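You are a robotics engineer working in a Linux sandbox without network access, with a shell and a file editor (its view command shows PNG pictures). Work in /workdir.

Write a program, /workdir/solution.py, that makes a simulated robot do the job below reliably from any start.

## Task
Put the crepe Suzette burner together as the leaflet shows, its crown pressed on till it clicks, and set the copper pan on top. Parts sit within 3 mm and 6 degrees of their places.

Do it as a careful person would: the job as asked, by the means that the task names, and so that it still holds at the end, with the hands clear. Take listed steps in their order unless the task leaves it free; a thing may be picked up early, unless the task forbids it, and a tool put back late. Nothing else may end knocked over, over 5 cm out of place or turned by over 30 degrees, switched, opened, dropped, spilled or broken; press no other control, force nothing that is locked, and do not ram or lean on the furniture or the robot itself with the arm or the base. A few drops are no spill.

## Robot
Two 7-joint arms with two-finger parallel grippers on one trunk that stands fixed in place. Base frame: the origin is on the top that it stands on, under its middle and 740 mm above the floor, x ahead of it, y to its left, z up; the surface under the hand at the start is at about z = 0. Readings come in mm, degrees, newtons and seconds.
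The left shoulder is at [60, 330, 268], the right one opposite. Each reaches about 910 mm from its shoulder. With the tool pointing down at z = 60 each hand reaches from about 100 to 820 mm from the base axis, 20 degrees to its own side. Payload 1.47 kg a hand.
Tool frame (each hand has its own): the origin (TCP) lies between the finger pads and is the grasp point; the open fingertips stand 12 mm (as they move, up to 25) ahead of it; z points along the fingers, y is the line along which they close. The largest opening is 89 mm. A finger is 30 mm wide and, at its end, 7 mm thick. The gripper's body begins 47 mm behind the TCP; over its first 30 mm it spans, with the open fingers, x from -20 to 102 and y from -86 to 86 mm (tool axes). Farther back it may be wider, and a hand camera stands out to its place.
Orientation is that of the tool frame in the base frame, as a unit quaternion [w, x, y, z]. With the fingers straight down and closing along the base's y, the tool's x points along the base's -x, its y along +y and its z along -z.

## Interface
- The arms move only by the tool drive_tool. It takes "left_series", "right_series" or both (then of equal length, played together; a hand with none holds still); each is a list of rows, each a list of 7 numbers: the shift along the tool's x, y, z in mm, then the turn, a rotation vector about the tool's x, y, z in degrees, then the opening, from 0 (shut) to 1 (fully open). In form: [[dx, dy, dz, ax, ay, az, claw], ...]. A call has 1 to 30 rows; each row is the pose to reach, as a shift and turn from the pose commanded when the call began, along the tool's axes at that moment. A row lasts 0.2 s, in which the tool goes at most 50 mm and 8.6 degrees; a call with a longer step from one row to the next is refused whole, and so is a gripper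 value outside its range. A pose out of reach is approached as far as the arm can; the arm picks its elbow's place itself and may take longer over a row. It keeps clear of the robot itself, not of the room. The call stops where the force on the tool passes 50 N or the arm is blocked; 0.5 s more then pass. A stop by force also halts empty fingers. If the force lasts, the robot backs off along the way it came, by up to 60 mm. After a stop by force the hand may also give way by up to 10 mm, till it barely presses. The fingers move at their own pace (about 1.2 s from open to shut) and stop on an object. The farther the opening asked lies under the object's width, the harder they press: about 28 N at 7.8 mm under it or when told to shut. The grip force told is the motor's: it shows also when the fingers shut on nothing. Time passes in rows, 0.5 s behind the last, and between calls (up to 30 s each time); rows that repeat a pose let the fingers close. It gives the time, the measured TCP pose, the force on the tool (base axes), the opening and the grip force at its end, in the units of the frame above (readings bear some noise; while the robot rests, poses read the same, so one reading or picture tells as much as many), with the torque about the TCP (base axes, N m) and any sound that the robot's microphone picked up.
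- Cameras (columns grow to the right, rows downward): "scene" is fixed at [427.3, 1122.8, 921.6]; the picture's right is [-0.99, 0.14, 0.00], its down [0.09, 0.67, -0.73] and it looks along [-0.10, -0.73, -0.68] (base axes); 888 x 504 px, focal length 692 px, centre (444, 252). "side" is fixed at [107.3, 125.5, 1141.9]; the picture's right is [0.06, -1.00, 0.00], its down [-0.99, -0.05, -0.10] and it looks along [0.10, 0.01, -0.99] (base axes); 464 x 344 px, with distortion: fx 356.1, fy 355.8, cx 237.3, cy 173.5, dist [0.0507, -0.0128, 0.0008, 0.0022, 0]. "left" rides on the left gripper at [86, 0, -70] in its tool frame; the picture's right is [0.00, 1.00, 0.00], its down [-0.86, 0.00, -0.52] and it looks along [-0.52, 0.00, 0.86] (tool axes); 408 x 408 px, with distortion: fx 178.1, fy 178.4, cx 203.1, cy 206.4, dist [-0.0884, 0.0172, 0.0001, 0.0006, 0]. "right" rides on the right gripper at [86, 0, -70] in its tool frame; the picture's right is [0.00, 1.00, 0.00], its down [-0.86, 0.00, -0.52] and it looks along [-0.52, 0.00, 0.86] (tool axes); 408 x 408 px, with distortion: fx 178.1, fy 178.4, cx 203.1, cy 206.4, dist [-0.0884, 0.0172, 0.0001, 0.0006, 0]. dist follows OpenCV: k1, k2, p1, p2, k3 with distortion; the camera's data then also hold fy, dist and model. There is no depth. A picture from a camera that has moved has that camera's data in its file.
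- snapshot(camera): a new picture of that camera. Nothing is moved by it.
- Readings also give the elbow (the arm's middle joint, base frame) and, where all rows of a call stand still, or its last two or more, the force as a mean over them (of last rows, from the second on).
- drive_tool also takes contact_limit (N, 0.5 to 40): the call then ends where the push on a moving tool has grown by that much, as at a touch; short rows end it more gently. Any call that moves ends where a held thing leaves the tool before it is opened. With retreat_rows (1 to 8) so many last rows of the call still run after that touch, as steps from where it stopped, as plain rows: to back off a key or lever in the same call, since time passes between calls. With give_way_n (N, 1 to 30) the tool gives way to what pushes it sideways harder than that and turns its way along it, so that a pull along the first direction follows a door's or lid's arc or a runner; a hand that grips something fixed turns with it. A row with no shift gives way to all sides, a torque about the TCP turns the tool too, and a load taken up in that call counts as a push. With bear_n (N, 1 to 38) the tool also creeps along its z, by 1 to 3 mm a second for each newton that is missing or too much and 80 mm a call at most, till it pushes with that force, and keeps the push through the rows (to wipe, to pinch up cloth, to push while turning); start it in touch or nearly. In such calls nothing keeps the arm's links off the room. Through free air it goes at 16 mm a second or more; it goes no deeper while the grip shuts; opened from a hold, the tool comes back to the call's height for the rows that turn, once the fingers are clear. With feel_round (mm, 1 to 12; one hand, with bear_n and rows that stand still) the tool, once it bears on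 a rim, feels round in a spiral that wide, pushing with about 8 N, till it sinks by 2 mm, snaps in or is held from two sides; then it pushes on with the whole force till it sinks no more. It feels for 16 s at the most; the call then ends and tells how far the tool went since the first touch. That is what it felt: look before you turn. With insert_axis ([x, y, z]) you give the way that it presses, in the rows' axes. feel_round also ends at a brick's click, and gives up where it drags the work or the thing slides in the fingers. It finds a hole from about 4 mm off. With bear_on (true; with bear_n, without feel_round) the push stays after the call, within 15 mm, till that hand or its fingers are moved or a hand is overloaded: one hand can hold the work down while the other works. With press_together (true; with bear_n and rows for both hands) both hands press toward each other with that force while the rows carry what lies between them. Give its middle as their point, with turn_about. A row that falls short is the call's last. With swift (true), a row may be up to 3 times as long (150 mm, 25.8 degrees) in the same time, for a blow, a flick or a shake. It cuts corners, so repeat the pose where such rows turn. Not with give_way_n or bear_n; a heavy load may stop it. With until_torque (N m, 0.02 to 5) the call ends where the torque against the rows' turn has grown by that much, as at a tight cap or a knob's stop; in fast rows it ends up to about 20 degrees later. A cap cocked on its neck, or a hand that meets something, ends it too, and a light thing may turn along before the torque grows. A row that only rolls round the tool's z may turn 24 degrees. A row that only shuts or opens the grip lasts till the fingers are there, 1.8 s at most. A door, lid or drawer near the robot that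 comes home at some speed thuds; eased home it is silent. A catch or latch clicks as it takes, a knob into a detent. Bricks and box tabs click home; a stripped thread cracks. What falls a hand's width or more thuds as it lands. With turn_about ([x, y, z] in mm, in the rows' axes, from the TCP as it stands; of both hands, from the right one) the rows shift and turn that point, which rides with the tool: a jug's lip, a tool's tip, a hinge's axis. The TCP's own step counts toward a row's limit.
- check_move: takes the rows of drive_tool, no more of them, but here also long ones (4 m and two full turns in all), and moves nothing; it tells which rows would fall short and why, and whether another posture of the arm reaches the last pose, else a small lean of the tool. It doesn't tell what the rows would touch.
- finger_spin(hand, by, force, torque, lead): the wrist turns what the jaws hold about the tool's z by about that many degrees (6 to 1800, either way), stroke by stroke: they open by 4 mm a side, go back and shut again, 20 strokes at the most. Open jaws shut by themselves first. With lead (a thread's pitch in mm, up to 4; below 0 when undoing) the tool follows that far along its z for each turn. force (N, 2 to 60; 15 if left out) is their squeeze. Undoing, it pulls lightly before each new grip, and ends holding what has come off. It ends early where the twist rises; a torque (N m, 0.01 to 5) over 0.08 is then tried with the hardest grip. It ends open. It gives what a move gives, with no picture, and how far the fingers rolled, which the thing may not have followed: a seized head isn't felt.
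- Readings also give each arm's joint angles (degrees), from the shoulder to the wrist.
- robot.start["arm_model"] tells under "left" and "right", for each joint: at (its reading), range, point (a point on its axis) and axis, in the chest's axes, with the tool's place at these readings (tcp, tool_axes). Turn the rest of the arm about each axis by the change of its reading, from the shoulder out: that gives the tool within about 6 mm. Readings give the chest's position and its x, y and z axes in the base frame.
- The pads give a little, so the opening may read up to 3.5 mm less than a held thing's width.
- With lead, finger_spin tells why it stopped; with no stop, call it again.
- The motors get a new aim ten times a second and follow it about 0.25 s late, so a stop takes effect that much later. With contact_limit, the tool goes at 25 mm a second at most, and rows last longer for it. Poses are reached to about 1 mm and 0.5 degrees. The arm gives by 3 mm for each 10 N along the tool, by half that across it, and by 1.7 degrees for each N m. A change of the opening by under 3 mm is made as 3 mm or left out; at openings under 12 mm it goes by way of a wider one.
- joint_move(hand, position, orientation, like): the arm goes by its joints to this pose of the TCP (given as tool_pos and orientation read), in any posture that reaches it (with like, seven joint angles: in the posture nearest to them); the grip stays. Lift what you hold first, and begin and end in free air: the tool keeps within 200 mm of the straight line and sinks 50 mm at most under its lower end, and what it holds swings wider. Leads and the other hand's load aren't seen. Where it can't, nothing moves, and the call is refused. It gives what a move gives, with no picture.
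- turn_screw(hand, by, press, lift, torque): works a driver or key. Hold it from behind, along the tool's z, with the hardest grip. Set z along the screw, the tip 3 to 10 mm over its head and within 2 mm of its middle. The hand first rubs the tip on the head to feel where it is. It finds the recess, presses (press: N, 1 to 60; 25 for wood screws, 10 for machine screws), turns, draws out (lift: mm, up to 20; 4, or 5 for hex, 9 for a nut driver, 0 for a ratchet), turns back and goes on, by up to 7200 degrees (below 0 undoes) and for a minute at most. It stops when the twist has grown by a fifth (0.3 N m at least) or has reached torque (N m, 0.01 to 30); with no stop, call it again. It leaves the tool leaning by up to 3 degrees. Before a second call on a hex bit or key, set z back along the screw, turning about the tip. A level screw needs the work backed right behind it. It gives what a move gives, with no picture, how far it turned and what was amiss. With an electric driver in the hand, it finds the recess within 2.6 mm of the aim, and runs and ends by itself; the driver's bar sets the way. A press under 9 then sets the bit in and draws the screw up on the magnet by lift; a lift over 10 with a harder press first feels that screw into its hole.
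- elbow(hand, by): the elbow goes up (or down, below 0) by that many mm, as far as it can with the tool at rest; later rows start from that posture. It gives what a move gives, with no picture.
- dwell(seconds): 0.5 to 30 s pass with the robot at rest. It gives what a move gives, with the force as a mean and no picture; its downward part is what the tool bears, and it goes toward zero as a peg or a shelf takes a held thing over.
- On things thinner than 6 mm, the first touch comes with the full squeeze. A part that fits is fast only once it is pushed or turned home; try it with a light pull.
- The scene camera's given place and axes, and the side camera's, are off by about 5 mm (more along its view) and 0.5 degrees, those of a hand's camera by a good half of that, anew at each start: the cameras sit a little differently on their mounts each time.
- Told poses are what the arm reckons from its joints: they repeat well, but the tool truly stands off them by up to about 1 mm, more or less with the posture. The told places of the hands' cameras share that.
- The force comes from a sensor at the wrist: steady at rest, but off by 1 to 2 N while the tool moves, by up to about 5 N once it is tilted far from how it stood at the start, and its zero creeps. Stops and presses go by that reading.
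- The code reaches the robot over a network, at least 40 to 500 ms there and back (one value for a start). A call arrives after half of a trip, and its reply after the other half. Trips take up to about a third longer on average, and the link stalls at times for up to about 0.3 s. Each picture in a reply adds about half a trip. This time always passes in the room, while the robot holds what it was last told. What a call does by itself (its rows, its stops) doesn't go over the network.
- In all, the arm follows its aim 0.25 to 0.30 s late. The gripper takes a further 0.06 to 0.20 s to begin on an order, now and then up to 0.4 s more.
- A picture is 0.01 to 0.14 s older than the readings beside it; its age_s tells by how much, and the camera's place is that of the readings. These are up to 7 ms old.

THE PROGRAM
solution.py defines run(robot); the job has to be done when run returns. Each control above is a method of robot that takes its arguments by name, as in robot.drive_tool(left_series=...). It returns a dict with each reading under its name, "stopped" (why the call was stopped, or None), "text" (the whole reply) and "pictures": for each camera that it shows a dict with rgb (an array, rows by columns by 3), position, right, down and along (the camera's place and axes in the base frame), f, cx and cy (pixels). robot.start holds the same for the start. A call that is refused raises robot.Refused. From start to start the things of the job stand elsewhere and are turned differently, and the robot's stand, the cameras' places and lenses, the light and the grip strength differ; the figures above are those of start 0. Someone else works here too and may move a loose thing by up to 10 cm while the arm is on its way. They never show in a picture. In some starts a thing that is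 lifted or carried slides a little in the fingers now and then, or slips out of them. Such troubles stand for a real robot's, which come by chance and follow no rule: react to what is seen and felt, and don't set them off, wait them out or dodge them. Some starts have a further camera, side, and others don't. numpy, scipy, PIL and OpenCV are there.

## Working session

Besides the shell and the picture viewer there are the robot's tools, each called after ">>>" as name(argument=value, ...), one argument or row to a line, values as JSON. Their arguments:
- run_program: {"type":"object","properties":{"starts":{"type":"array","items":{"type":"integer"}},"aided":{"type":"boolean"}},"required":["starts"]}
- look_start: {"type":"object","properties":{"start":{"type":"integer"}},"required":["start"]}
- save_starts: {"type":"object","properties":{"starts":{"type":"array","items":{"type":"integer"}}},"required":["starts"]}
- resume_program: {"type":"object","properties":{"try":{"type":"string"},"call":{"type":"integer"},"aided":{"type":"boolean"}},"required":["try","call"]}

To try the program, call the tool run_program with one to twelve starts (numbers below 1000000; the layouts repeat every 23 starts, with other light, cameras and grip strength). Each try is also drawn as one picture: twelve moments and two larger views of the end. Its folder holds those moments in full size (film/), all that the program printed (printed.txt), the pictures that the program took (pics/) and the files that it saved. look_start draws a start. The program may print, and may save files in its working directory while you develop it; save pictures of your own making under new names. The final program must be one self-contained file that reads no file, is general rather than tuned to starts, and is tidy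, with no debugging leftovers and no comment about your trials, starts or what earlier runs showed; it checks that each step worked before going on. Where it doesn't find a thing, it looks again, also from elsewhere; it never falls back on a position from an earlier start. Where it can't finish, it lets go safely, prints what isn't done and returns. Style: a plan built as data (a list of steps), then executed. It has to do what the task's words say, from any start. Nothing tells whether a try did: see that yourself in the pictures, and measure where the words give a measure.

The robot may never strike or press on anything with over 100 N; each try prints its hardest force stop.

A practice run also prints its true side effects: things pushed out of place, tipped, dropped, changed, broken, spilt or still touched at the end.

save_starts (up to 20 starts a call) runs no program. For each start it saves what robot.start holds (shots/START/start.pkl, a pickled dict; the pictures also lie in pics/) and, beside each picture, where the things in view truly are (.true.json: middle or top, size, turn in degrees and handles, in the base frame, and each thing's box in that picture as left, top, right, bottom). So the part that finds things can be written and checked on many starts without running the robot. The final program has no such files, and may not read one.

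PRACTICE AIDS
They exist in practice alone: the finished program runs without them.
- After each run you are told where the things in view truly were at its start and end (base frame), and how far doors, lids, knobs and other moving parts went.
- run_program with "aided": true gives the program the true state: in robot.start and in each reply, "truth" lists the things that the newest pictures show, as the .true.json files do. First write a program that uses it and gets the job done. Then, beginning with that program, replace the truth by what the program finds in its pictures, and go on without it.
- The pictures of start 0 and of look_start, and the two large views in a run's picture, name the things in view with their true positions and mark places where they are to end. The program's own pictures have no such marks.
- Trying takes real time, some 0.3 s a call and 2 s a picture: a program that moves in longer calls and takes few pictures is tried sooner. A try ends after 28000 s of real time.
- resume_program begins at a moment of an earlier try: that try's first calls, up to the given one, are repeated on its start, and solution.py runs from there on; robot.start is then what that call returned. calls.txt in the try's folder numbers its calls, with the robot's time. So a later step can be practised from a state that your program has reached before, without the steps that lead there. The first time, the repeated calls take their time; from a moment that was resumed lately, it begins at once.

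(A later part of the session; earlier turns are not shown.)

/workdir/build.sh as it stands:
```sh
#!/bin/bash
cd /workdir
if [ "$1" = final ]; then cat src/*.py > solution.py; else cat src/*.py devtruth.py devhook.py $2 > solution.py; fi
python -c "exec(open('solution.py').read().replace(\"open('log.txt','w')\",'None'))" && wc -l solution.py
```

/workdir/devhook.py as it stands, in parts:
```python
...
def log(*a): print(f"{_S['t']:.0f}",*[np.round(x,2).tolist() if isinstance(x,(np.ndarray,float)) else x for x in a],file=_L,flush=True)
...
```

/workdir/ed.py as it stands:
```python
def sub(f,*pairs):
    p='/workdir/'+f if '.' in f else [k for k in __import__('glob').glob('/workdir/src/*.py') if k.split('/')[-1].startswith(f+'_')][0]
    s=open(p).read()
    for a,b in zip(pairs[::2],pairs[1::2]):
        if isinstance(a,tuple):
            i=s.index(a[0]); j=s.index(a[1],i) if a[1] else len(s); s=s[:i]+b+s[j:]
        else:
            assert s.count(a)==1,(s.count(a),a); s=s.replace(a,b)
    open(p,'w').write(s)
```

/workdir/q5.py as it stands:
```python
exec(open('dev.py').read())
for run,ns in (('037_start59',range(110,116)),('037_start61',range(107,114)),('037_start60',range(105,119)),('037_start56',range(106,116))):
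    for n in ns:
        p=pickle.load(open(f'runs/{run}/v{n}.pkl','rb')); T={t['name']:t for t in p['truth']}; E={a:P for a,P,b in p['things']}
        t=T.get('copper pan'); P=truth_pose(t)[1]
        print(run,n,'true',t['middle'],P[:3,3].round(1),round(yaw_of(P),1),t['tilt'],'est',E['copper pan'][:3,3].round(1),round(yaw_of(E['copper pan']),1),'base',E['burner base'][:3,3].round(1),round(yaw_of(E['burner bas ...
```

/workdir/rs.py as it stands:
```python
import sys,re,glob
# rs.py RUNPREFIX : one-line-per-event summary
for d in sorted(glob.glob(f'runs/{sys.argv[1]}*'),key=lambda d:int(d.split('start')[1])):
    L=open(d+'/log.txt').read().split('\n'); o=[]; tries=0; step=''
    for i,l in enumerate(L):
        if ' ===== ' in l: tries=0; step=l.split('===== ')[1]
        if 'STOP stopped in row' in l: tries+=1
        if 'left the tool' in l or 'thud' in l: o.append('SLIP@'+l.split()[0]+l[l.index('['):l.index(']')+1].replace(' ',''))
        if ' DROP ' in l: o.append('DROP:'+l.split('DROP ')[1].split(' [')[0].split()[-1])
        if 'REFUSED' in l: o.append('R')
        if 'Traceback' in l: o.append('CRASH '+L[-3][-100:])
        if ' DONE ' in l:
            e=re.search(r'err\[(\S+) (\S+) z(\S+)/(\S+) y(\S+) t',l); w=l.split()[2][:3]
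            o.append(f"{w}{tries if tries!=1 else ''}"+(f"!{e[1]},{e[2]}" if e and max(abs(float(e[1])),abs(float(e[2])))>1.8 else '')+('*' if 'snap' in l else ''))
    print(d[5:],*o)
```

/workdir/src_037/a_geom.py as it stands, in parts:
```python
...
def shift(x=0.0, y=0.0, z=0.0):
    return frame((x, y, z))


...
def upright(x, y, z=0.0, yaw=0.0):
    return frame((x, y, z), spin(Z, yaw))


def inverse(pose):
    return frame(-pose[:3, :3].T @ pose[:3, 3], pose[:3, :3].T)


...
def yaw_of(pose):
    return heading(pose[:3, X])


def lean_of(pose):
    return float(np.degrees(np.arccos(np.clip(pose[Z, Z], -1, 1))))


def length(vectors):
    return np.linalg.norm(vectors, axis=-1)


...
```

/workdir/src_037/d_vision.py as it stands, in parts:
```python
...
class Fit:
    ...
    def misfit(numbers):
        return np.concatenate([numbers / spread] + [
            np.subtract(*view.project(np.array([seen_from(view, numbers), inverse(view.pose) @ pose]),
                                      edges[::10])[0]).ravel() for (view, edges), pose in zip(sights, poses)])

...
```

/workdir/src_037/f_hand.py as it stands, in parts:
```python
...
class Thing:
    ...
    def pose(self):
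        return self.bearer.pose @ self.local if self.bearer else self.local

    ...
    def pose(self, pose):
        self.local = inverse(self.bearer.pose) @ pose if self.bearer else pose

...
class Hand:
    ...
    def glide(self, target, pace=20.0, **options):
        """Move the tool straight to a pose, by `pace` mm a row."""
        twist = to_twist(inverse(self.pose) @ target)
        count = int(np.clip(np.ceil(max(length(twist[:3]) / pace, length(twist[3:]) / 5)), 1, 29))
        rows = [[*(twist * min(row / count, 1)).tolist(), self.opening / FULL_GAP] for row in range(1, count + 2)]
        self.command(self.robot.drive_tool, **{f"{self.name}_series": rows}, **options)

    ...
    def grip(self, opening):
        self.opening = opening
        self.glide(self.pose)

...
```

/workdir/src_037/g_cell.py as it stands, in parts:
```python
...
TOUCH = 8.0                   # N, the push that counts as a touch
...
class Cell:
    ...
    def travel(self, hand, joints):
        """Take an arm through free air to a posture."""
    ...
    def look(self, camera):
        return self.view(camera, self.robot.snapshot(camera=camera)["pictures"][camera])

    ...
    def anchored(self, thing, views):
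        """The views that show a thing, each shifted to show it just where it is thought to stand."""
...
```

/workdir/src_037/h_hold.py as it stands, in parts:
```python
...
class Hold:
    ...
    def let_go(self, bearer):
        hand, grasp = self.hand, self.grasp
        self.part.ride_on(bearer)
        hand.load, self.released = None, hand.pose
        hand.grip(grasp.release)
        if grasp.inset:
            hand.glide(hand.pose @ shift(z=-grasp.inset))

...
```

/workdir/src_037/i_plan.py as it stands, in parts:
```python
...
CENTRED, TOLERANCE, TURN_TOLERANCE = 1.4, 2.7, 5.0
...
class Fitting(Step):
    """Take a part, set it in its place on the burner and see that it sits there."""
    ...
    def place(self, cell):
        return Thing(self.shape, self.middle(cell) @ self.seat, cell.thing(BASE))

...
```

```bash
cd /workdir; cat devtruth.py | head -30; sed -i "s/t\['middle'\],//" q5.py; python q5.py
```

```text
def truth_pose(t):
    n=t['name']; P=upright(*t['centre'][:2],0,t['yaw'])
    if n=='flame regulator': return REGULATOR,P@shift(0,47.5)@turn(Z,-90)
    if n=='copper pan': return PAN,P@shift(-55)
    if n=='pan support': return SUPPORT,P@shift(2.5,0,4)
    S={'burner base':BASE,'fuel cup':CUP,'wick block':WICK,'burner crown':CROWN,'copper wind guard':GUARD,'slotted block':RACK,'leaflet':LEAFLET}.get(n)
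    return S,P
037_start59 110 true [ 263.6 -213.3    0. ] -173.0 1 est [ 261.6 -212.4  161.2] -176.5 base [ 262.4 -211.3    0.4] -176.3
037_start59 111 true [ 264.6 -210.3    0. ] -173.0 0 est [ 264.2 -210.6  127.4] -176.1 base [ 263.5 -210.7    0.3] -176.3
037_start59 112 true [ 262.6 -209.3    0. ] -173.0 1 est [ 262.9 -209.7  112.6] -176.0 base [ 263.1 -211.2    0.8] -176.3
037_start59 113 true [ 263.5 -209.3    0. ] -172.0 0 est [ 263.1 -211.2  112.8] -176.3 base [ 263.1 -211.2    0.8] -176.3
037_start59 114 true [ 263.5 -209.3    0. ] -172.0 0 est [ 263.1 -211.2  112.8] -176.3 base [ 263.1 -211.2    0.8] -176.3
037_start59 115 true [ 263.5 -209.3    0. ] -172.0 0 est [ 263.1 -211.2  112.8] -176.3 base [ 263.1 -211.2    0.8] -176.3
037_start61 107 true [ 260.8 -224.8    0. ] 175.0 1 est [ 258.8 -225.3  160.5] 171.5 base [ 260.3 -225.5   -0.1] 171.4
037_start61 108 true [ 261.8 -224.8    0. ] 175.0 1 est [ 261.4 -225.6  127.1] 171.5 base [ 260.  -225.9    0.2] 171.7
037_start61 109 true [ 260.8 -225.8    0. ] 175.0 0 est [ 259.7 -226.2  127.9] 171.5 base [ 260.2 -225.8    0.8] 171.6
037_start61 110 true [ 261.8 -225.8    0. ] 175.0 1 est [ 260.9 -226.1  112.3] 172.0 base [ 260.1 -226.1    0.6] 171.6
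037_start61 111 true [ 261.8 -225.8    0. ] 175.0 0 est [ 260.1 -226.1  112.6] 171.6 base [ 260.1 -226.1    0.6] 171.6
037_start61 112 true [ 261.8 -225.8    0. ] 175.0 0 est [ 260.1 -226.1  112.6] 171.6 base [ 260.1 -226.1    0.6] 171.6
037_start61 113 true [ 261.8 -225.8    0. ] 175.0 0 est [ 260.1 -226.1  112.6] 171.6 base [ 260.1 -226.1    0.6] 171.6
037_start60 105 true [165.7  51.4   0. ] 97.0 3 est [166.8  54.9 159.9] 95.3 base [165.8  55.6   0. ] 95.4
037_start60 106 true [167.8  55.2   0. ] 95.0 0 est [165.9  54.8 127.3] 95.1 base [166.1  55.5   0.6] 95.0
037_start60 107 true [168.8  56.1   0. ] 94.0 3 est [167.1  54.9 109.2] 95.2 base [166.5  55.3   0.9] 95.2
037_start60 108 true [167.8  55.2   0. ] 95.0 0 est [166.5  55.3 112.9] 95.2 base [166.5  55.3   0.9] 95.2
037_start60 109 true [167.8  55.2   0. ] 95.0 0 est [166.5  55.3 112.9] 95.2 base [166.5  55.3   0.9] 95.2
037_start60 110 true [167.8  55.2   0. ] 95.0 0 est [166.5  55.3 112.9] 95.2 base [166.5  55.3   0.9] 95.2
037_start60 111 true [167.8  55.2   0. ] 95.0 0 est [168.7  54.  112.6] 94.9 base [166.5  55.3   0.9] 95.2
037_start60 112 true [166.8  55.2   0. ] 95.0 0 est [166.5  55.3 112.6] 94.9 base [166.5  55.3   0.9] 95.2
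037_start60 113 true [166.8  55.2   0. ] 95.0 0 est [166.5  55.3 112.6] 94.9 base [166.5  55.3   0.9] 95.2
037_start60 114 true [166.8  55.2   0. ] 95.0 0 est [166.5  55.3 112.6] 94.9 base [166.5  55.3   0.9] 95.2
037_start60 115 true [166.8  55.2   0. ] 95.0 0 est [167.7  53.3 112.5] 95.1 base [166.5  55.3   0.9] 95.2
037_start60 116 true [168.8  56.2   0. ] 95.0 0 est [166.5  55.3 112.5] 95.1 base [166.5  55.3   0.9] 95.2
037_start60 117 true [168.8  56.2   0. ] 95.0 0 est [166.5  55.3 112.5] 95.1 base [166.5  55.3   0.9] 95.2
037_start60 118 true [168.8  56.2   0. ] 95.0 0 est [166.5  55.3 112.5] 95.1 base [166.5  55.3   0.9] 95.2
037_start56 106 true [407.9 155.9   0. ] -53.0 0 est [405.3 158.2 161.2] -53.4 base [404.8 157.8   0.6] -53.8
037_start56 107 true [405.7 156.5   0. ] -54.0 1 est [403.5 158.3 128.3] -53.9 base [403.5 157.5   0.8] -53.6
037_start56 108 true [405.9 155.9   0. ] -53.0 1 est [403.4 157.7 111. ] -53.4 base [403.5 157.7   0.7] -53.4
037_start56 109 true [405.9 154.9   0. ] -53.0 0 est [403.5 157.7 112.7] -53.4 base [403.5 157.7   0.7] -53.4
037_start56 110 true [405.9 154.9   0. ] -53.0 0 est [403.5 157.7 112.7] -53.4 base [403.5 157.7   0.7] -53.4
037_start56 111 true [405.9 154.9   0. ] -53.0 0 est [403.5 157.7 112.7] -53.4 base [403.5 157.7   0.7] -53.4
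037_start56 112 true [405.9 154.9   0. ] -53.0 0 est [405.3 156.6 112.7] -53.2 base [403.5 157.7   0.7] -53.4
037_start56 113 true [403.9 157.9   0. ] -53.0 0 est [403.5 157.7 112.7] -53.2 base [403.5 157.7   0.7] -53.4
037_start56 114 true [403.9 157.9   0. ] -53.0 0 est [403.5 157.7 112.7] -53.2 base [403.5 157.7   0.7] -53.4
037_start56 115 true [403.9 157.9   0. ] -53.0 0 est [403.5 157.7 112.7] -53.2 base [403.5 157.7   0.7] -53.4
```

```bash
cd /workdir; grep -n "===== set the pan" runs/037_start60/log.txt; awk '/===== set the pan on/{p=1} p' runs/037_start60/log.txt | head -8 | cut -c1-150; awk '$2>=488 && $2<=500 || $3>=488 && $3<=500' runs/037_start60/calls.txt | head; head -3 runs/037_start60/calls.txt; for s in 59 61; do awk '/===== set the pan on/{p=1} p' runs/037_start$s/log.txt | grep "fit pan" | head -4 | cut -c1-150; done
```

```text
722:494 ===== set the pan on top
494 ===== set the pan on top
494 --- choice left cost 12.27 grasp 28 tilt 39.8
497 drive l [191.5, 19.7, 217.0] F [-0.0, 1.0, -0.0] gap 12.1  
500 joint l [313.9, -38.4, 210.5] F [-0.0, 1.0, 0.0] gap 12.1 q [72, -13, -7, 141, -47, 43, 4] dq 2.36  
501 joint l [333.3, -235.2, 137.1] F [-0.0, 0.0, 0.0] gap 12.1 q [78, 24, -11, 112, -58, 27, 3] dq 2.58  
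501   fit pan v[101] s0.75 e705 d[2.8, -0.6, 0.1, 0.0, 0.1, 0.1] err[0.7 -1.1 z0.1/0.0 y0.0 t0.1/0] 0.2s
506 drive l [312.4, -226.6, 55.0] F [-0.0, 0.0, 0.0] gap 12.1  
506   fit pan v[102] s0.71 e632 d[-0.3, -0.1, 0.1, 0.0, 0.1, 0.2] err[0.6 -0.8 z0.1/0.0 y0.2 t0.1/0] 0.2s
261 489.9 s drive_tool
262 491.6 s drive_tool
263 491.9 s snapshot
264 493.7 s drive_tool
265 494.0 s snapshot
266 497.3 s drive_tool
267 499.6 s joint_move
1 3.7 s joint_move
2 6.1 s joint_move
3 8.6 s joint_move
583   fit pan v[106] s0.77 e535 d[-0.6, 0.9, -0.0, 0.0, 0.0, -0.3] err[0.1 0.2 z-0.0/0.0 y-1.1 t0.0/0] 0.1s
588   fit pan v[107] s0.77 e478 d[-0.0, 0.1, 0.4, 0.1, 0.0, -0.7] err[0.2 0.3 z0.4/0.0 y-1.8 t0.1/0] 0.1s
588   fit pan v[106, 107] s0.77 e1015 d[0.1, -0.1, 0.4, 0.1, 0.0, 0.4] err[0.2 0.2 z0.4/0.0 y-1.4 t0.1/0] 0.1s
592   fit pan v[108] s0.73 e472 d[-0.1, -0.8, -0.4, 0.3, -0.3, 0.5] err[-0.3 0.4 z1.0/-1.0 y-1.0 t0.5/0] 0.2s
477   fit pan v[103] s0.63 e500 d[2.1, 2.4, 0.1, 0.0, -0.0, -1.5] err[0.3 0.5 z0.1/0.0 y-2.7 t0.0/0] 0.1s
482   fit pan v[104] s0.65 e485 d[0.4, -0.1, 0.6, 0.1, 0.0, -0.5] err[0.7 0.4 z0.6/0.0 y-3.2 t0.1/0] 0.3s
482   fit pan v[103, 104] s0.66 e985 d[-0.2, -0.1, 0.5, 0.1, 0.0, 0.2] err[0.5 0.4 z0.5/0.0 y-3.0 t0.1/0] 0.2s
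486   fit pan v[105] s0.71 e491 d[0.1, -0.2, 0.3, 0.4, 0.2, -0.0] err[-0.4 1.0 z0.7/-1.0 y-2.9 t0.7/0] 0.1s
```

```bash
cd /workdir; python - <<'E'
from ed import sub
sub('h',('    def shift_by',None),'''    def nudge_to(self, pose):
        """Take the part again just as it was let go, if it still lies so, and draw it a little way to a pose."""
        cell, hand, part, grasp = self.cell, self.hand, self.part, self.grasp
        if self.released is None or length((self.released - part.pose @ grasp.tool)[:3, 3]) > 10:
            return
        cell.travel(hand, self.put.joints)
        cell.anchored(part.bearer, [cell.look(hand.name)])
        for back in (grasp.inset, 0):
            hand.glide(self.released @ shift(z=-back), contact_limit=TOUCH)
        if length((hand.pose - self.released)[:3, 3]) < 4:
            hand.grip(0)
            held = inverse(hand.pose) @ part.pose
            hand.glide(pose @ inverse(held), pace=1)
            part.pose = hand.pose @ held
        self.let_go(part.bearer)
''')
sub('i',('        for _ in range(2):\n            if length(off','        return off'),'''        for _ in range(4):
            if lean_of(off) > TURN_TOLERANCE or length(off[:2, 3]) < CENTRED and abs(yaw_of(off)) < ALIGNED:
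                break
            self.hold.nudge_to(self.hold.part.pose @ inverse(upright(*off[:2, 3], 0, yaw_of(off))))
            off = super().misfit(cell)
''','CENTRED, TOLERANCE, TURN_TOLERANCE = 1.4, 2.7, 5.0','''TOLERANCE, TURN_TOLERANCE = 2.7, 5.0  # a part that sits further off its place is fitted anew
CENTRED, ALIGNED = 1.5, 3.0           # and the pan is nudged till it sits as well as this''',
'so it is shifted by whatever it is off','so it is nudged by whatever it is off')
E
python mkres.py 037_start60 100; cat >> res.py <<'E'
    rg=np.random.default_rng(1); h=s.hold
    for k in range(8):
        before=h.part.pose; a=rg.uniform(0,360); goal=upright(1.2*np.cos(np.radians(a)),1.2*np.sin(np.radians(a)),0,rg.uniform(-2,2)); off=inverse(s.place(c).pose)@before
        tgt=before@inverse(upright(*off[:2,3],0,yaw_of(off)))@goal; h.nudge_to(tgt); Fitting.misfit(s,c)
        log('NUDGE asked',(tgt-before)[:2,3],yaw_of(inverse(before)@tgt),'miss',(h.part.pose-tgt)[:2,3],yaw_of(inverse(tgt)@h.part.pose))
E
./build.sh dev res.py
```

```text
2388 solution.py
```

>>> resume_program(
  try="037_start60",
  call=265,
  aided=true,
)

```text
start 60: the program ran to its end; ended at 878 s after 179 calls; force stops 0; side effects: none; picture: runs/038_start60/film.png
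truly, at the start (base frame, mm): burner base middle [166.0, 57.0, 36.0], turned 95.0 degrees; fuel cup middle [184.0, 534.0, 18.0], turned -131.0 degrees; wick block middle [441.0, 299.0, 27.0], turned 12.0 degrees; flame regulator middle [286.0, 284.0, 8.0], turned 114.0 degrees; copper wind guard middle [184.0, -175.0, 42.0], turned -146.0 degrees; pan support middle [238.0, 415.0, 29.0], turned -79.0 degrees; pan support middle [282.0, 424.0, 29.0], turned -79.0 degrees; pan support middle [326.0, 432.0, 29.0], turned -79.0 degrees; copper pan middle [416.0, -330.0, 22.0], turned -89.0 degrees; burner crown middle [411.0, 179.0, 7.0], turned 117.0 degrees; leaflet middle [621.0, 115.0, 133.0], turned -88.0 degrees; slotted block middle [282.0, 422.0, 8.0], turned -79.0 degrees
truly, at the end (base frame, mm): burner base middle [166.0, 57.0, 36.0], turned 95.0 degrees; wick block middle [167.0, 56.0, 55.0], turned -37.0 degrees; flame regulator middle [214.0, 60.0, 72.0], turned 94.0 degrees; copper wind guard middle [166.0, 56.0, 58.0], turned 95.0 degrees; pan support middle [198.0, 10.0, 95.0], turned -54.0 degrees; pan support middle [190.0, 107.0, 95.0], turned 66.0 degrees; pan support middle [110.0, 50.0, 95.0], turned -175.0 degrees; copper pan middle [159.0, 111.0, 134.0], turned 95.0 degrees; burner crown middle [166.0, 56.0, 57.0], turned 90.0 degrees; slotted block middle [282.0, 422.0, 8.0], turned -79.0 degrees
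```

```bash
cd /workdir; grep "NUDGE\|MISFIT\|PRINT" runs/038_start60/log.txt | cut -c1-130;  grep "NUDGE\|MISFIT\|drive" runs/038_start60/log.txt | sed -n '8,44p' | cut -c1-130
```

```text
553 MISFIT pan [3.12, -1.88, 0.11] err[0.8 -1.8 z113.1/112.0 y-0.4 t0.1/0] err[0.5 -1.7 z1.0/0.0 y0.1 t0.1/0]
586 MISFIT pan [2.0, -0.92, -0.01] err[0.7 -1.8 z113.0/112.0 y-0.3 t0.2/0] err[0.5 -1.7 z1.0/0.0 y0.1 t0.1/0]
619 MISFIT pan [0.03, 0.32, -0.08] err[0.7 -1.6 z112.9/112.0 y-0.3 t0.2/0] err[0.5 -1.7 z1.0/0.0 y0.1 t0.1/0]
652 MISFIT pan [0.08, 0.34, -0.08] err[0.8 -1.7 z112.9/112.0 y0.2 t0.3/0] err[0.5 -1.7 z1.0/0.0 y0.1 t0.1/0]
652 NUDGE asked [0.17, -1.5] 2.14 miss [-0.11, 1.52] -0.71
684 MISFIT pan [0.49, 0.79, 0.11] err[1.2 -1.2 z113.1/112.0 y0.1 t0.2/0] err[0.5 -1.7 z1.0/0.0 y0.1 t0.1/0]
684 NUDGE asked [-1.09, 0.32] 0.7 miss [1.49, 0.14] -0.75
716 MISFIT pan [-0.63, 0.25, -0.21] err[1.0 -1.6 z112.8/112.0 y0.3 t0.2/0] err[0.5 -1.7 z1.0/0.0 y0.1 t0.1/0]
716 NUDGE asked [-1.55, -1.34] -1.35 miss [0.44, 0.8] -0.46
748 MISFIT pan [0.58, 0.91, -0.01] err[1.2 -1.9 z113.0/112.0 y0.2 t0.5/0] err[0.5 -1.7 z1.0/0.0 y0.1 t0.1/0]
748 NUDGE asked [1.63, 0.41] 0.41 miss [-0.43, 0.26] -0.48
781 MISFIT pan [0.21, -0.51, -0.04] err[0.8 -1.3 z112.9/112.0 y-0.2 t0.3/0] err[0.5 -1.7 z1.0/0.0 y0.1 t0.1/0]
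781 NUDGE asked [-0.11, -2.01] -1.04 miss [-0.26, 0.59] -0.41
813 MISFIT pan [2.53, 0.21, 0.28] err[1.2 -1.7 z113.3/112.0 y-0.1 t0.3/0] err[0.5 -1.7 z1.0/0.0 y0.1 t0.1/0]
813 NUDGE asked [0.99, 0.64] 2.45 miss [1.34, 0.07] -0.32
845 MISFIT pan [-0.12, -0.35, 0.1] err[0.6 -1.4 z113.1/112.0 y-0.3 t0.3/0] err[0.5 -1.7 z1.0/0.0 y0.1 t0.1/0]
845 NUDGE asked [-3.53, -0.87] 1.32 miss [0.87, 0.32] -0.53
878 MISFIT pan [-1.79, -0.48, -0.03] err[0.9 -1.4 z113.0/112.0 y-0.0 t0.2/0] err[0.5 -1.7 z1.0/0.0 y0.1 t0.1/0]
878 NUDGE asked [-0.97, -0.15] -0.81 miss [-0.69, 0.02] 0.07
536 drive l [251.8, 20.3, 139.0] F [-0.0, 1.0, 0.0] gap 12.1  
538 drive l [269.8, 10.3, 162.4] F [-0.0, 0.0, -0.0] gap 12.1  
539 drive l [269.7, 9.8, 190.7] F [-0.0, 0.0, -0.0] gap 12.1  
553 MISFIT pan [3.12, -1.88, 0.11] err[0.8 -1.8 z113.1/112.0 y-0.4 t0.1/0] err[0.5 -1.7 z1.0/0.0 y0.1 t0.1/0]
562 drive l [271.4, 8.9, 164.6] F [-0.0, 0.0, 0.0] gap 12.1  
564 drive l [252.0, 20.5, 138.9] F [-0.0, 0.0, 0.0] gap 12.1  
566 drive l [252.0, 20.5, 138.9] F [-1.0, 1.0, 0.0] gap 5.6  
568 drive l [249.7, 22.4, 139.0] F [1.0, -0.0, 0.0] gap 5.6  
569 drive l [249.2, 22.5, 138.7] F [-0.0, 0.0, -0.0] gap 12.1  
571 drive l [268.7, 11.8, 164.9] F [-0.0, 0.0, -0.0] gap 12.1  
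572 drive l [268.9, 11.9, 189.5] F [-0.0, 0.0, -0.0] gap 12.1  
586 MISFIT pan [2.0, -0.92, -0.01] err[0.7 -1.8 z113.0/112.0 y-0.3 t0.2/0] err[0.5 -1.7 z1.0/0.0 y0.1 t0.1/0]
595 drive l [268.9, 10.9, 164.8] F [-0.0, 0.0, 0.0] gap 12.1  
598 drive l [249.4, 22.5, 139.2] F [0.0, 0.0, -0.0] gap 12.1  
599 drive l [249.5, 22.4, 138.9] F [-0.0, -0.0, 0.0] gap 5.6  
601 drive l [247.7, 24.0, 138.6] F [1.0, -0.0, 0.0] gap 5.6  
602 drive l [247.8, 24.0, 138.5] F [0.0, 0.0, -0.0] gap 12.1  
604 drive l [266.7, 13.3, 164.8] F [-0.0, 0.0, -0.0] gap 12.1  
605 drive l [267.0, 13.8, 190.1] F [-0.0, 0.0, -0.0] gap 12.1  
619 MISFIT pan [0.03, 0.32, -0.08] err[0.7 -1.6 z112.9/112.0 y-0.3 t0.2/0] err[0.5 -1.7 z1.0/0.0 y0.1 t0.1/0]
628 drive l [266.1, 13.5, 164.1] F [-0.0, 0.0, -0.0] gap 12.1  
631 drive l [247.2, 25.1, 138.7] F [0.0, 0.0, 0.0] gap 12.1  
632 drive l [247.2, 24.8, 138.3] F [0.0, -0.0, -0.0] gap 5.6  
634 drive l [249.2, 26.9, 137.7] F [0.0, 0.0, 0.0] gap 5.6  
635 drive l [248.4, 27.0, 138.6] F [0.0, 0.0, -0.0] gap 12.1  
637 drive l [268.0, 16.9, 164.0] F [0.0, 0.0, -0.0] gap 12.1  
638 drive l [267.7, 16.9, 189.2] F [0.0, 0.0, -0.0] gap 12.1  
652 MISFIT pan [0.08, 0.34, -0.08] err[0.8 -1.7 z112.9/112.0 y0.2 t0.3/0] err[0.5 -1.7 z1.0/0.0 y0.1 t0.1/0]
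652 NUDGE asked [0.17, -1.5] 2.14 miss [-0.11, 1.52] -0.71
660 drive l [268.1, 16.3, 164.3] F [-0.0, 0.0, 0.0] gap 12.1  
662 drive l [249.6, 27.1, 138.3] F [0.0, 0.0, -0.0] gap 12.1  
664 drive l [249.5, 26.9, 138.2] F [-0.0, 0.0, 0.0] gap 5.6  
666 drive l [249.1, 28.0, 138.6] F [1.0, -1.0, 0.0] gap 5.6  
667 drive l [249.0, 28.1, 138.4] F [0.0, 0.0, 0.0] gap 12.1  
669 drive l [268.2, 18.4, 164.7] F [-0.0, 0.0, 0.0] gap 12.1  
670 drive l [268.0, 18.6, 189.6] F [-0.0, 0.0, 0.0] gap 12.1  
684 MISFIT pan [0.49, 0.79, 0.11] err[1.2 -1.2 z113.1/112.0 y0.1 t0.2/0] err[0.5 -1.7 z1.0/0.0 y0.1 t0.1/0]
```

```bash
cd /workdir; python - <<'E'
from ed import sub
sub('h',('    def nudge_to',None),'''    def nudge_to(self, pose):
        """Take the part again just as it was let go, and draw it a little way to a pose. Tells whether it could."""
        cell, hand, part, grasp = self.cell, self.hand, self.part, self.grasp
        if self.released is None or length((self.released - part.pose @ grasp.tool)[:3, 3]) > 12:
            return False
        cell.travel(hand, self.put.joints)
        cell.anchored(part.bearer, [cell.look(hand.name)])
        for back in (grasp.inset, 0):
            hand.glide(self.released @ shift(z=-back), contact_limit=TOUCH)
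        reached = length((hand.pose - self.released)[:3, 3]) < 4
        if reached:
            hand.grip(0)
            held = inverse(hand.pose) @ part.pose
            hand.glide(pose @ inverse(held), pace=1, contact_limit=TOUCH)
            part.pose = hand.pose @ held
        self.let_go(part.bearer)
        return reached
''')
sub('i',('        for _ in range(4):\n            if lean_of(off)','        return off'),'''        for _ in range(4):
            goal = self.hold.part.pose @ inverse(upright(*off[:2, 3], 0, yaw_of(off)))
            settled = length(off[:2, 3]) < CENTRED and abs(yaw_of(off)) < ALIGNED
            if settled or lean_of(off) > TURN_TOLERANCE or not self.hold.nudge_to(goal):
                break
            off = super().misfit(cell)
''')
E
awk 'length>120' src/*.py; cat fin.py | head -40; ./build.sh dev; rm -rf src_037; cp -r src src_039
```

```text
import pickle,glob,sys,re,numpy as np,os
for d in sorted(glob.glob('runs/'+sys.argv[1]+'*')):
    ns=sorted(int(re.search(r'v(\d+)',os.path.basename(f))[1]) for f in glob.glob(d+'/v*.pkl'))
    if not ns: continue
    seq=[]
    for n in ns[len(ns)//2:]:
        T=pickle.load(open(f'{d}/v{n}.pkl','rb'))['truth'] or []
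        b=[t for t in T if t['name']=='burner base']
        if not b: continue
        b=b[0]; row=[]
        for t in T:
            if t['name']=='pan support' and 85<t['centre'][2]<101 and np.hypot(*np.subtract(t['centre'],b['centre'])[:2])<70:
                v=np.subtract(t['centre'],b['centre'])[:2]; a=(np.degrees(np.arctan2(v[1],v[0]))-b['yaw'])%360
                row.append((round(a/30)*30,round(float(np.hypot(*v))),t['centre'][2],t['tilt']))
        seq.append(sorted(row))
    mx={}
    for r in seq:
        for a,rad,z,t in r: mx.setdefault(a,[]).append((t,rad))
    print(d[5:],*[f"{a}: max t{max(v)[0]} last t{v[-1][0]} r{v[-1][1]}" for a,v in mx.items()],sep=' | ')
2373 solution.py
```

>>> run_program(
  starts=[64,65,66,68,69,70,71,72],
  aided=true,
)

```text
start 64: the program ran to its end; ended at 541 s after 292 calls; force stops 0; side effects: none; picture: runs/039_start64/film.png
truly, at the start (base frame, mm): burner base middle [284.0, -241.0, 36.0], turned -49.0 degrees; fuel cup middle [151.0, -155.0, 18.0], turned 145.0 degrees; wick block middle [208.0, -80.0, 27.0], turned -100.0 degrees; flame regulator middle [332.0, -27.0, 8.0], turned 73.0 degrees; copper wind guard middle [429.0, -397.0, 42.0], turned -135.0 degrees; pan support middle [128.0, -23.0, 29.0], turned -40.0 degrees; pan support middle [156.0, 12.0, 29.0], turned -40.0 degrees; pan support middle [185.0, 46.0, 29.0], turned -40.0 degrees; copper pan middle [570.0, -602.0, 22.0], turned -106.0 degrees; burner crown middle [69.0, -103.0, 7.0], turned -157.0 degrees; leaflet middle [622.0, -34.0, 133.0], turned -43.0 degrees; slotted block middle [158.0, 10.0, 8.0], turned -40.0 degrees
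truly, at the end (base frame, mm): burner base middle [284.0, -241.0, 36.0], turned -49.0 degrees; fuel cup middle [285.0, -242.0, 42.0], turned 112.0 degrees; wick block middle [285.0, -243.0, 55.0], turned -89.0 degrees; flame regulator middle [249.0, -274.0, 72.0], turned -49.0 degrees; copper wind guard middle [285.0, -242.0, 58.0], turned -48.0 degrees; pan support middle [232.0, -225.0, 95.0], turned 162.0 degrees; pan support middle [327.0, -205.0, 95.0], turned 42.0 degrees; pan support middle [297.0, -296.0, 95.0], turned -79.0 degrees; copper pan middle [321.0, -284.0, 134.0], turned -48.0 degrees; burner crown middle [285.0, -242.0, 57.0], turned -177.0 degrees; bag of sugar middle [238.0, 408.0, 69.0], turned -55.0 degrees; slotted block middle [158.0, 10.0, 8.0], turned -40.0 degrees
The burner is put together and the pan is on top.

start 65: the program ran to its end; ended at 505 s after 305 calls; force stops 0; side effects: none; picture: runs/039_start65/film.png
truly, at the start (base frame, mm): burner base middle [177.0, 119.0, 36.0], turned -168.0 degrees; fuel cup middle [574.0, 434.0, 18.0], turned 92.0 degrees; wick block middle [252.0, 329.0, 27.0], turned -27.0 degrees; flame regulator middle [367.0, -23.0, 8.0], turned -14.0 degrees; copper wind guard middle [187.0, -96.0, 42.0], turned 66.0 degrees; pan support middle [344.0, 292.0, 29.0], turned -53.0 degrees; pan support middle [380.0, 319.0, 29.0], turned -53.0 degrees; pan support middle [416.0, 346.0, 29.0], turned -53.0 degrees; copper pan middle [313.0, -364.0, 22.0], turned -163.0 degrees; burner crown middle [114.0, 509.0, 7.0], turned -100.0 degrees; slotted block middle [381.0, 317.0, 8.0], turned -53.0 degrees; leaflet middle [621.0, 18.0, 133.0], turned -92.0 degrees
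truly, at the end (base frame, mm): burner base middle [177.0, 119.0, 36.0], turned -168.0 degrees; fuel cup middle [178.0, 119.0, 42.0], turned -106.0 degrees; wick block middle [179.0, 118.0, 55.0], turned -59.0 degrees; flame regulator middle [168.0, 164.0, 72.0], turned -168.0 degrees; copper wind guard middle [178.0, 118.0, 58.0], turned -168.0 degrees; pan support middle [190.0, 62.0, 95.0], turned -78.0 degrees; pan support middle [124.0, 135.0, 95.0], turned 163.0 degrees; pan support middle [219.0, 155.0, 95.0], turned 42.0 degrees; copper pan middle [125.0, 107.0, 134.0], turned -168.0 degrees; burner crown middle [178.0, 119.0, 57.0], turned -177.0 degrees; slotted block middle [381.0, 317.0, 8.0], turned -53.0 degrees
The burner is put together and the pan is on top.

start 66: the program ran to its end; ended at 618 s after 319 calls; force stops 0; side effects: none; picture: runs/039_start66/film.png
truly, at the start (base frame, mm): burner base middle [299.0, 108.0, 36.0], turned -167.0 degrees; fuel cup middle [181.0, 363.0, 18.0], turned 1.0 degrees; wick block middle [136.0, 210.0, 27.0], turned -16.0 degrees; flame regulator middle [442.0, -90.0, 8.0], turned -48.0 degrees; copper wind guard middle [187.0, -94.0, 42.0], turned -60.0 degrees; pan support middle [391.0, 266.0, 29.0], turned -64.0 degrees; pan support middle [432.0, 286.0, 29.0], turned -64.0 degrees; pan support middle [472.0, 305.0, 29.0], turned -64.0 degrees; copper pan middle [346.0, -337.0, 22.0], turned 164.0 degrees; burner crown middle [458.0, 399.0, 7.0], turned -3.0 degrees; slotted block middle [432.0, 284.0, 8.0], turned -64.0 degrees; leaflet middle [667.0, 57.0, 133.0], turned -90.0 degrees
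truly, at the end (base frame, mm): burner base middle [299.0, 108.0, 36.0], turned -167.0 degrees; fuel cup middle [299.0, 107.0, 42.0], turned -46.0 degrees; wick block middle [300.0, 106.0, 55.0], turned -17.0 degrees; flame regulator middle [289.0, 153.0, 72.0], turned -167.0 degrees; copper wind guard middle [300.0, 107.0, 58.0], turned -167.0 degrees; pan support middle [312.0, 53.0, 95.0], turned -75.0 degrees; pan support middle [246.0, 123.0, 95.0], turned 163.0 degrees; pan support middle [341.0, 145.0, 95.0], turned 43.0 degrees; copper pan middle [246.0, 93.0, 134.0], turned -165.0 degrees; burner crown middle [299.0, 107.0, 57.0], turned -95.0 degrees
The burner is put together and the pan is on top.

start 68: the program ran to its end; ended at 771 s after 404 calls; force stops 0; side effects: none; picture: runs/039_start68/film.png
truly, at the start (base frame, mm): burner base middle [205.0, 101.0, 36.0], turned -108.0 degrees; fuel cup middle [217.0, 500.0, 18.0], turned 20.0 degrees; wick block middle [472.0, 192.0, 27.0], turned -125.0 degrees; flame regulator middle [420.0, -28.0, 8.0], turned -98.0 degrees; copper wind guard middle [188.0, -102.0, 42.0], turned -159.0 degrees; pan support middle [357.0, 331.0, 29.0], turned -88.0 degrees; pan support middle [402.0, 333.0, 29.0], turned -88.0 degrees; pan support middle [447.0, 335.0, 29.0], turned -88.0 degrees; copper pan middle [437.0, -369.0, 22.0], turned -158.0 degrees; burner crown middle [407.0, 445.0, 7.0], turned 60.0 degrees; leaflet middle [631.0, 124.0, 133.0], turned -90.0 degrees; slotted block middle [402.0, 331.0, 8.0], turned -88.0 degrees
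truly, at the end (base frame, mm): burner base middle [205.0, 101.0, 36.0], turned -108.0 degrees; wick block middle [205.0, 100.0, 55.0], turned -129.0 degrees; flame regulator middle [160.0, 116.0, 72.0], turned -108.0 degrees; copper wind guard middle [204.0, 100.0, 58.0], turned -108.0 degrees; pan support middle [192.0, 154.0, 95.0], turned 101.0 degrees; pan support middle [258.0, 83.0, 95.0], turned -18.0 degrees; pan support middle [163.0, 62.0, 95.0], turned -137.0 degrees; copper pan middle [190.0, 48.0, 134.0], turned -107.0 degrees; burner crown middle [205.0, 101.0, 57.0], turned -13.0 degrees; slotted block middle [401.0, 329.0, 8.0], turned -87.0 degrees
set the crown over the stem: the burner crown is not where it was
set pan support 3 in its notch: the pan support is not where it was
set pan support 3 in its notch: the pan support is not where it was
The burner is put together and the pan is on top.

start 69: the program ran to its end; ended at 576 s after 314 calls; force stops 0; side effects: none; picture: runs/039_start69/film.png
truly, at the start (base frame, mm): burner base middle [194.0, 187.0, 36.0], turned 8.0 degrees; fuel cup middle [196.0, 392.0, 18.0], turned -125.0 degrees; wick block middle [484.0, 403.0, 27.0], turned 21.0 degrees; flame regulator middle [446.0, 162.0, 8.0], turned -18.0 degrees; copper wind guard middle [138.0, -127.0, 42.0], turned 14.0 degrees; pan support middle [323.0, 493.0, 29.0], turned -92.0 degrees; pan support middle [368.0, 491.0, 29.0], turned -92.0 degrees; pan support middle [413.0, 490.0, 29.0], turned -92.0 degrees; copper pan middle [480.0, -332.0, 22.0], turned -15.0 degrees; burner crown middle [390.0, 322.0, 7.0], turned -42.0 degrees; slotted block middle [368.0, 489.0, 8.0], turned -92.0 degrees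; leaflet middle [665.0, 36.0, 133.0], turned -90.0 degrees; bag of sugar middle [707.0, 670.0, 69.0], turned -100.0 degrees
truly, at the end (base frame, mm): burner base middle [194.0, 187.0, 36.0], turned 8.0 degrees; fuel cup middle [194.0, 187.0, 42.0], turned -178.0 degrees; wick block middle [195.0, 186.0, 55.0], turned -30.0 degrees; flame regulator middle [201.0, 139.0, 72.0], turned 8.0 degrees; copper wind guard middle [195.0, 187.0, 58.0], turned 8.0 degrees; pan support middle [151.0, 152.0, 95.0], turned -142.0 degrees; pan support middle [186.0, 243.0, 95.0], turned 98.0 degrees; pan support middle [247.0, 166.0, 95.0], turned -22.0 degrees; copper pan middle [248.0, 196.0, 134.0], turned 8.0 degrees; burner crown middle [194.0, 187.0, 57.0], turned -79.0 degrees; slotted block middle [368.0, 489.0, 8.0], turned -92.0 degrees
lay the regulator on the crown: the flame regulator is not where it was
The burner is put together and the pan is on top.

start 70: the program ran to its end; ended at 1307 s after 611 calls; force stops 0; side effects: none; picture: runs/039_start70/film.png
truly, at the start (base frame, mm): burner base middle [5.0, -162.0, 36.0], turned -77.0 degrees; fuel cup middle [136.0, 92.0, 18.0], turned 125.0 degrees; wick block middle [29.0, 226.0, 27.0], turned 169.0 degrees; flame regulator middle [316.0, -120.0, 8.0], turned -88.0 degrees; copper wind guard middle [244.0, -264.0, 42.0], turned -74.0 degrees; pan support middle [246.0, 141.0, 29.0], turned -126.0 degrees; pan support middle [283.0, 115.0, 29.0], turned -126.0 degrees; pan support middle [319.0, 88.0, 29.0], turned -126.0 degrees; copper pan middle [376.0, -622.0, 22.0], turned -128.0 degrees; burner crown middle [154.0, 212.0, 7.0], turned 148.0 degrees; leaflet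 middle [572.0, -154.0, 133.0], turned -90.0 degrees; can of fruit middle [607.0, -670.0, 58.0], turned -96.0 degrees; slotted block middle [281.0, 113.0, 8.0], turned -126.0 degrees
truly, at the end (base frame, mm): burner base middle [5.0, -162.0, 36.0], turned -77.0 degrees; flame regulator middle [-42.0, -172.0, 72.0], turned -75.0 degrees; copper wind guard middle [6.0, -162.0, 58.0], turned -77.0 degrees; pan support middle [61.0, -150.0, 95.0], turned 13.0 degrees; pan support middle [-11.0, -215.0, 95.0], turned -108.0 degrees; copper pan middle [57.0, -140.0, 134.0], turned 22.0 degrees
lay the regulator on the crown: the flame regulator is not where it was
set the wind guard over them: the wind guard is not where it was
set pan support 2 in its notch: the pan support does not sit right
set pan support 2 in its notch: the pan support is not where it was
set pan support 2 in its notch: no hand can bring the pan support to its place
set pan support 2 in its notch: the pan support is not where it was
The burner is put together and the pan is on top.

start 71: the program ran to its end; ended at 595 s after 351 calls; force stops 0; side effects: none; picture: runs/039_start71/film.png
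truly, at the start (base frame, mm): burner base middle [425.0, 213.0, 36.0], turned -13.0 degrees; fuel cup middle [39.0, 454.0, 18.0], turned 40.0 degrees; wick block middle [260.0, 478.0, 27.0], turned -125.0 degrees; flame regulator middle [193.0, 348.0, 8.0], turned 19.0 degrees; copper wind guard middle [178.0, -4.0, 42.0], turned -109.0 degrees; pan support middle [379.0, 414.0, 29.0], turned -63.0 degrees; pan support middle [419.0, 434.0, 29.0], turned -63.0 degrees; pan support middle [459.0, 455.0, 29.0], turned -63.0 degrees; copper pan middle [494.0, -252.0, 22.0], turned -68.0 degrees; burner crown middle [429.0, 557.0, 7.0], turned -174.0 degrees; leaflet middle [643.0, 171.0, 133.0], turned -91.0 degrees; slotted block middle [420.0, 433.0, 8.0], turned -63.0 degrees
truly, at the end (base frame, mm): burner base middle [410.0, 212.0, 36.0], turned -15.0 degrees; fuel cup middle [410.0, 212.0, 42.0], turned -25.0 degrees; flame regulator middle [399.0, 166.0, 72.0], turned -15.0 degrees; copper wind guard middle [410.0, 213.0, 58.0], turned -15.0 degrees; pan support middle [356.0, 198.0, 95.0], turned -163.0 degrees; pan support middle [425.0, 267.0, 95.0], turned 75.0 degrees; pan support middle [451.0, 173.0, 95.0], turned -44.0 degrees; copper pan middle [464.0, 198.0, 134.0], turned -15.0 degrees; burner crown middle [410.0, 212.0, 57.0], turned 156.0 degrees; can of fruit middle [707.0, -370.0, 58.0], turned -96.0 degrees; slotted block middle [420.0, 433.0, 8.0], turned -63.0 degrees
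set the fuel cup in the base's ring: the fuel cup is not where it was
lay the regulator on the crown: the flame regulator is not where it was
The burner is put together and the pan is on top.

start 72: the program ran to its end; ended at 1753 s after 860 calls; force stops 0; side effects: none; picture: runs/039_start72/film.png
truly, at the start (base frame, mm): burner base middle [254.0, 267.0, 36.0], turned -163.0 degrees; fuel cup middle [459.0, 190.0, 18.0], turned 117.0 degrees; wick block middle [302.0, 613.0, 27.0], turned 63.0 degrees; flame regulator middle [480.0, 327.0, 8.0], turned 150.0 degrees; copper wind guard middle [315.0, 61.0, 42.0], turned -1.0 degrees; pan support middle [291.0, 442.0, 29.0], turned -102.0 degrees; pan support middle [335.0, 433.0, 29.0], turned -102.0 degrees; pan support middle [379.0, 423.0, 29.0], turned -102.0 degrees; copper pan middle [499.0, -277.0, 22.0], turned -87.0 degrees; burner crown middle [143.0, 485.0, 7.0], turned 177.0 degrees; leaflet middle [661.0, 150.0, 133.0], turned -90.0 degrees
truly, at the end (base frame, mm): burner base middle [254.0, 266.0, 36.0], turned -163.0 degrees; flame regulator middle [234.0, 332.0, 75.0], turned -164.0 degrees; copper wind guard middle [253.0, 266.0, 58.0], turned -165.0 degrees; pan support middle [197.0, 282.0, 95.0], turned 163.0 degrees; pan support middle [295.0, 307.0, 95.0], turned 44.0 degrees; pan support middle [267.0, 212.0, 95.0], turned -75.0 degrees; copper pan middle [281.0, 416.0, 44.0], turned -137.0 degrees; burner crown middle [254.0, 267.0, 57.0], turned 149.0 degrees; slotted block middle [347.0, 406.0, 8.0], turned -75.0 degrees
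set the fuel cup in the base's ring: the wind guard is not where it was
set the wind guard over them: the wind guard is not where it was
set the wind guard over them: the wind guard is not where it was
set the pan on top: the copper pan is not where it was
set the pan on top: the slotted block is not where it was
set the pan on top: no hand can look at the slotted block
set the pan on top: the slotted block is not where it was
set the pan on top: no hand can look at the slotted block
set the pan on top: the slotted block is nowhere to be seen
set the pan on top: the slotted block is not where it was
Not done: set the pan on top; take the hands away
```

```bash
cd /workdir; python rs.py 039_start72 | cut -c1-200 | head -80
```

```text
039_start72 cup blo cro* reg SLIP@359[403.6,67.3,141.7] SLIP@409[378.0,123.4,111.6] gua3 sup sup4 sup SLIP@666[287.1,409.9,198.5]
```

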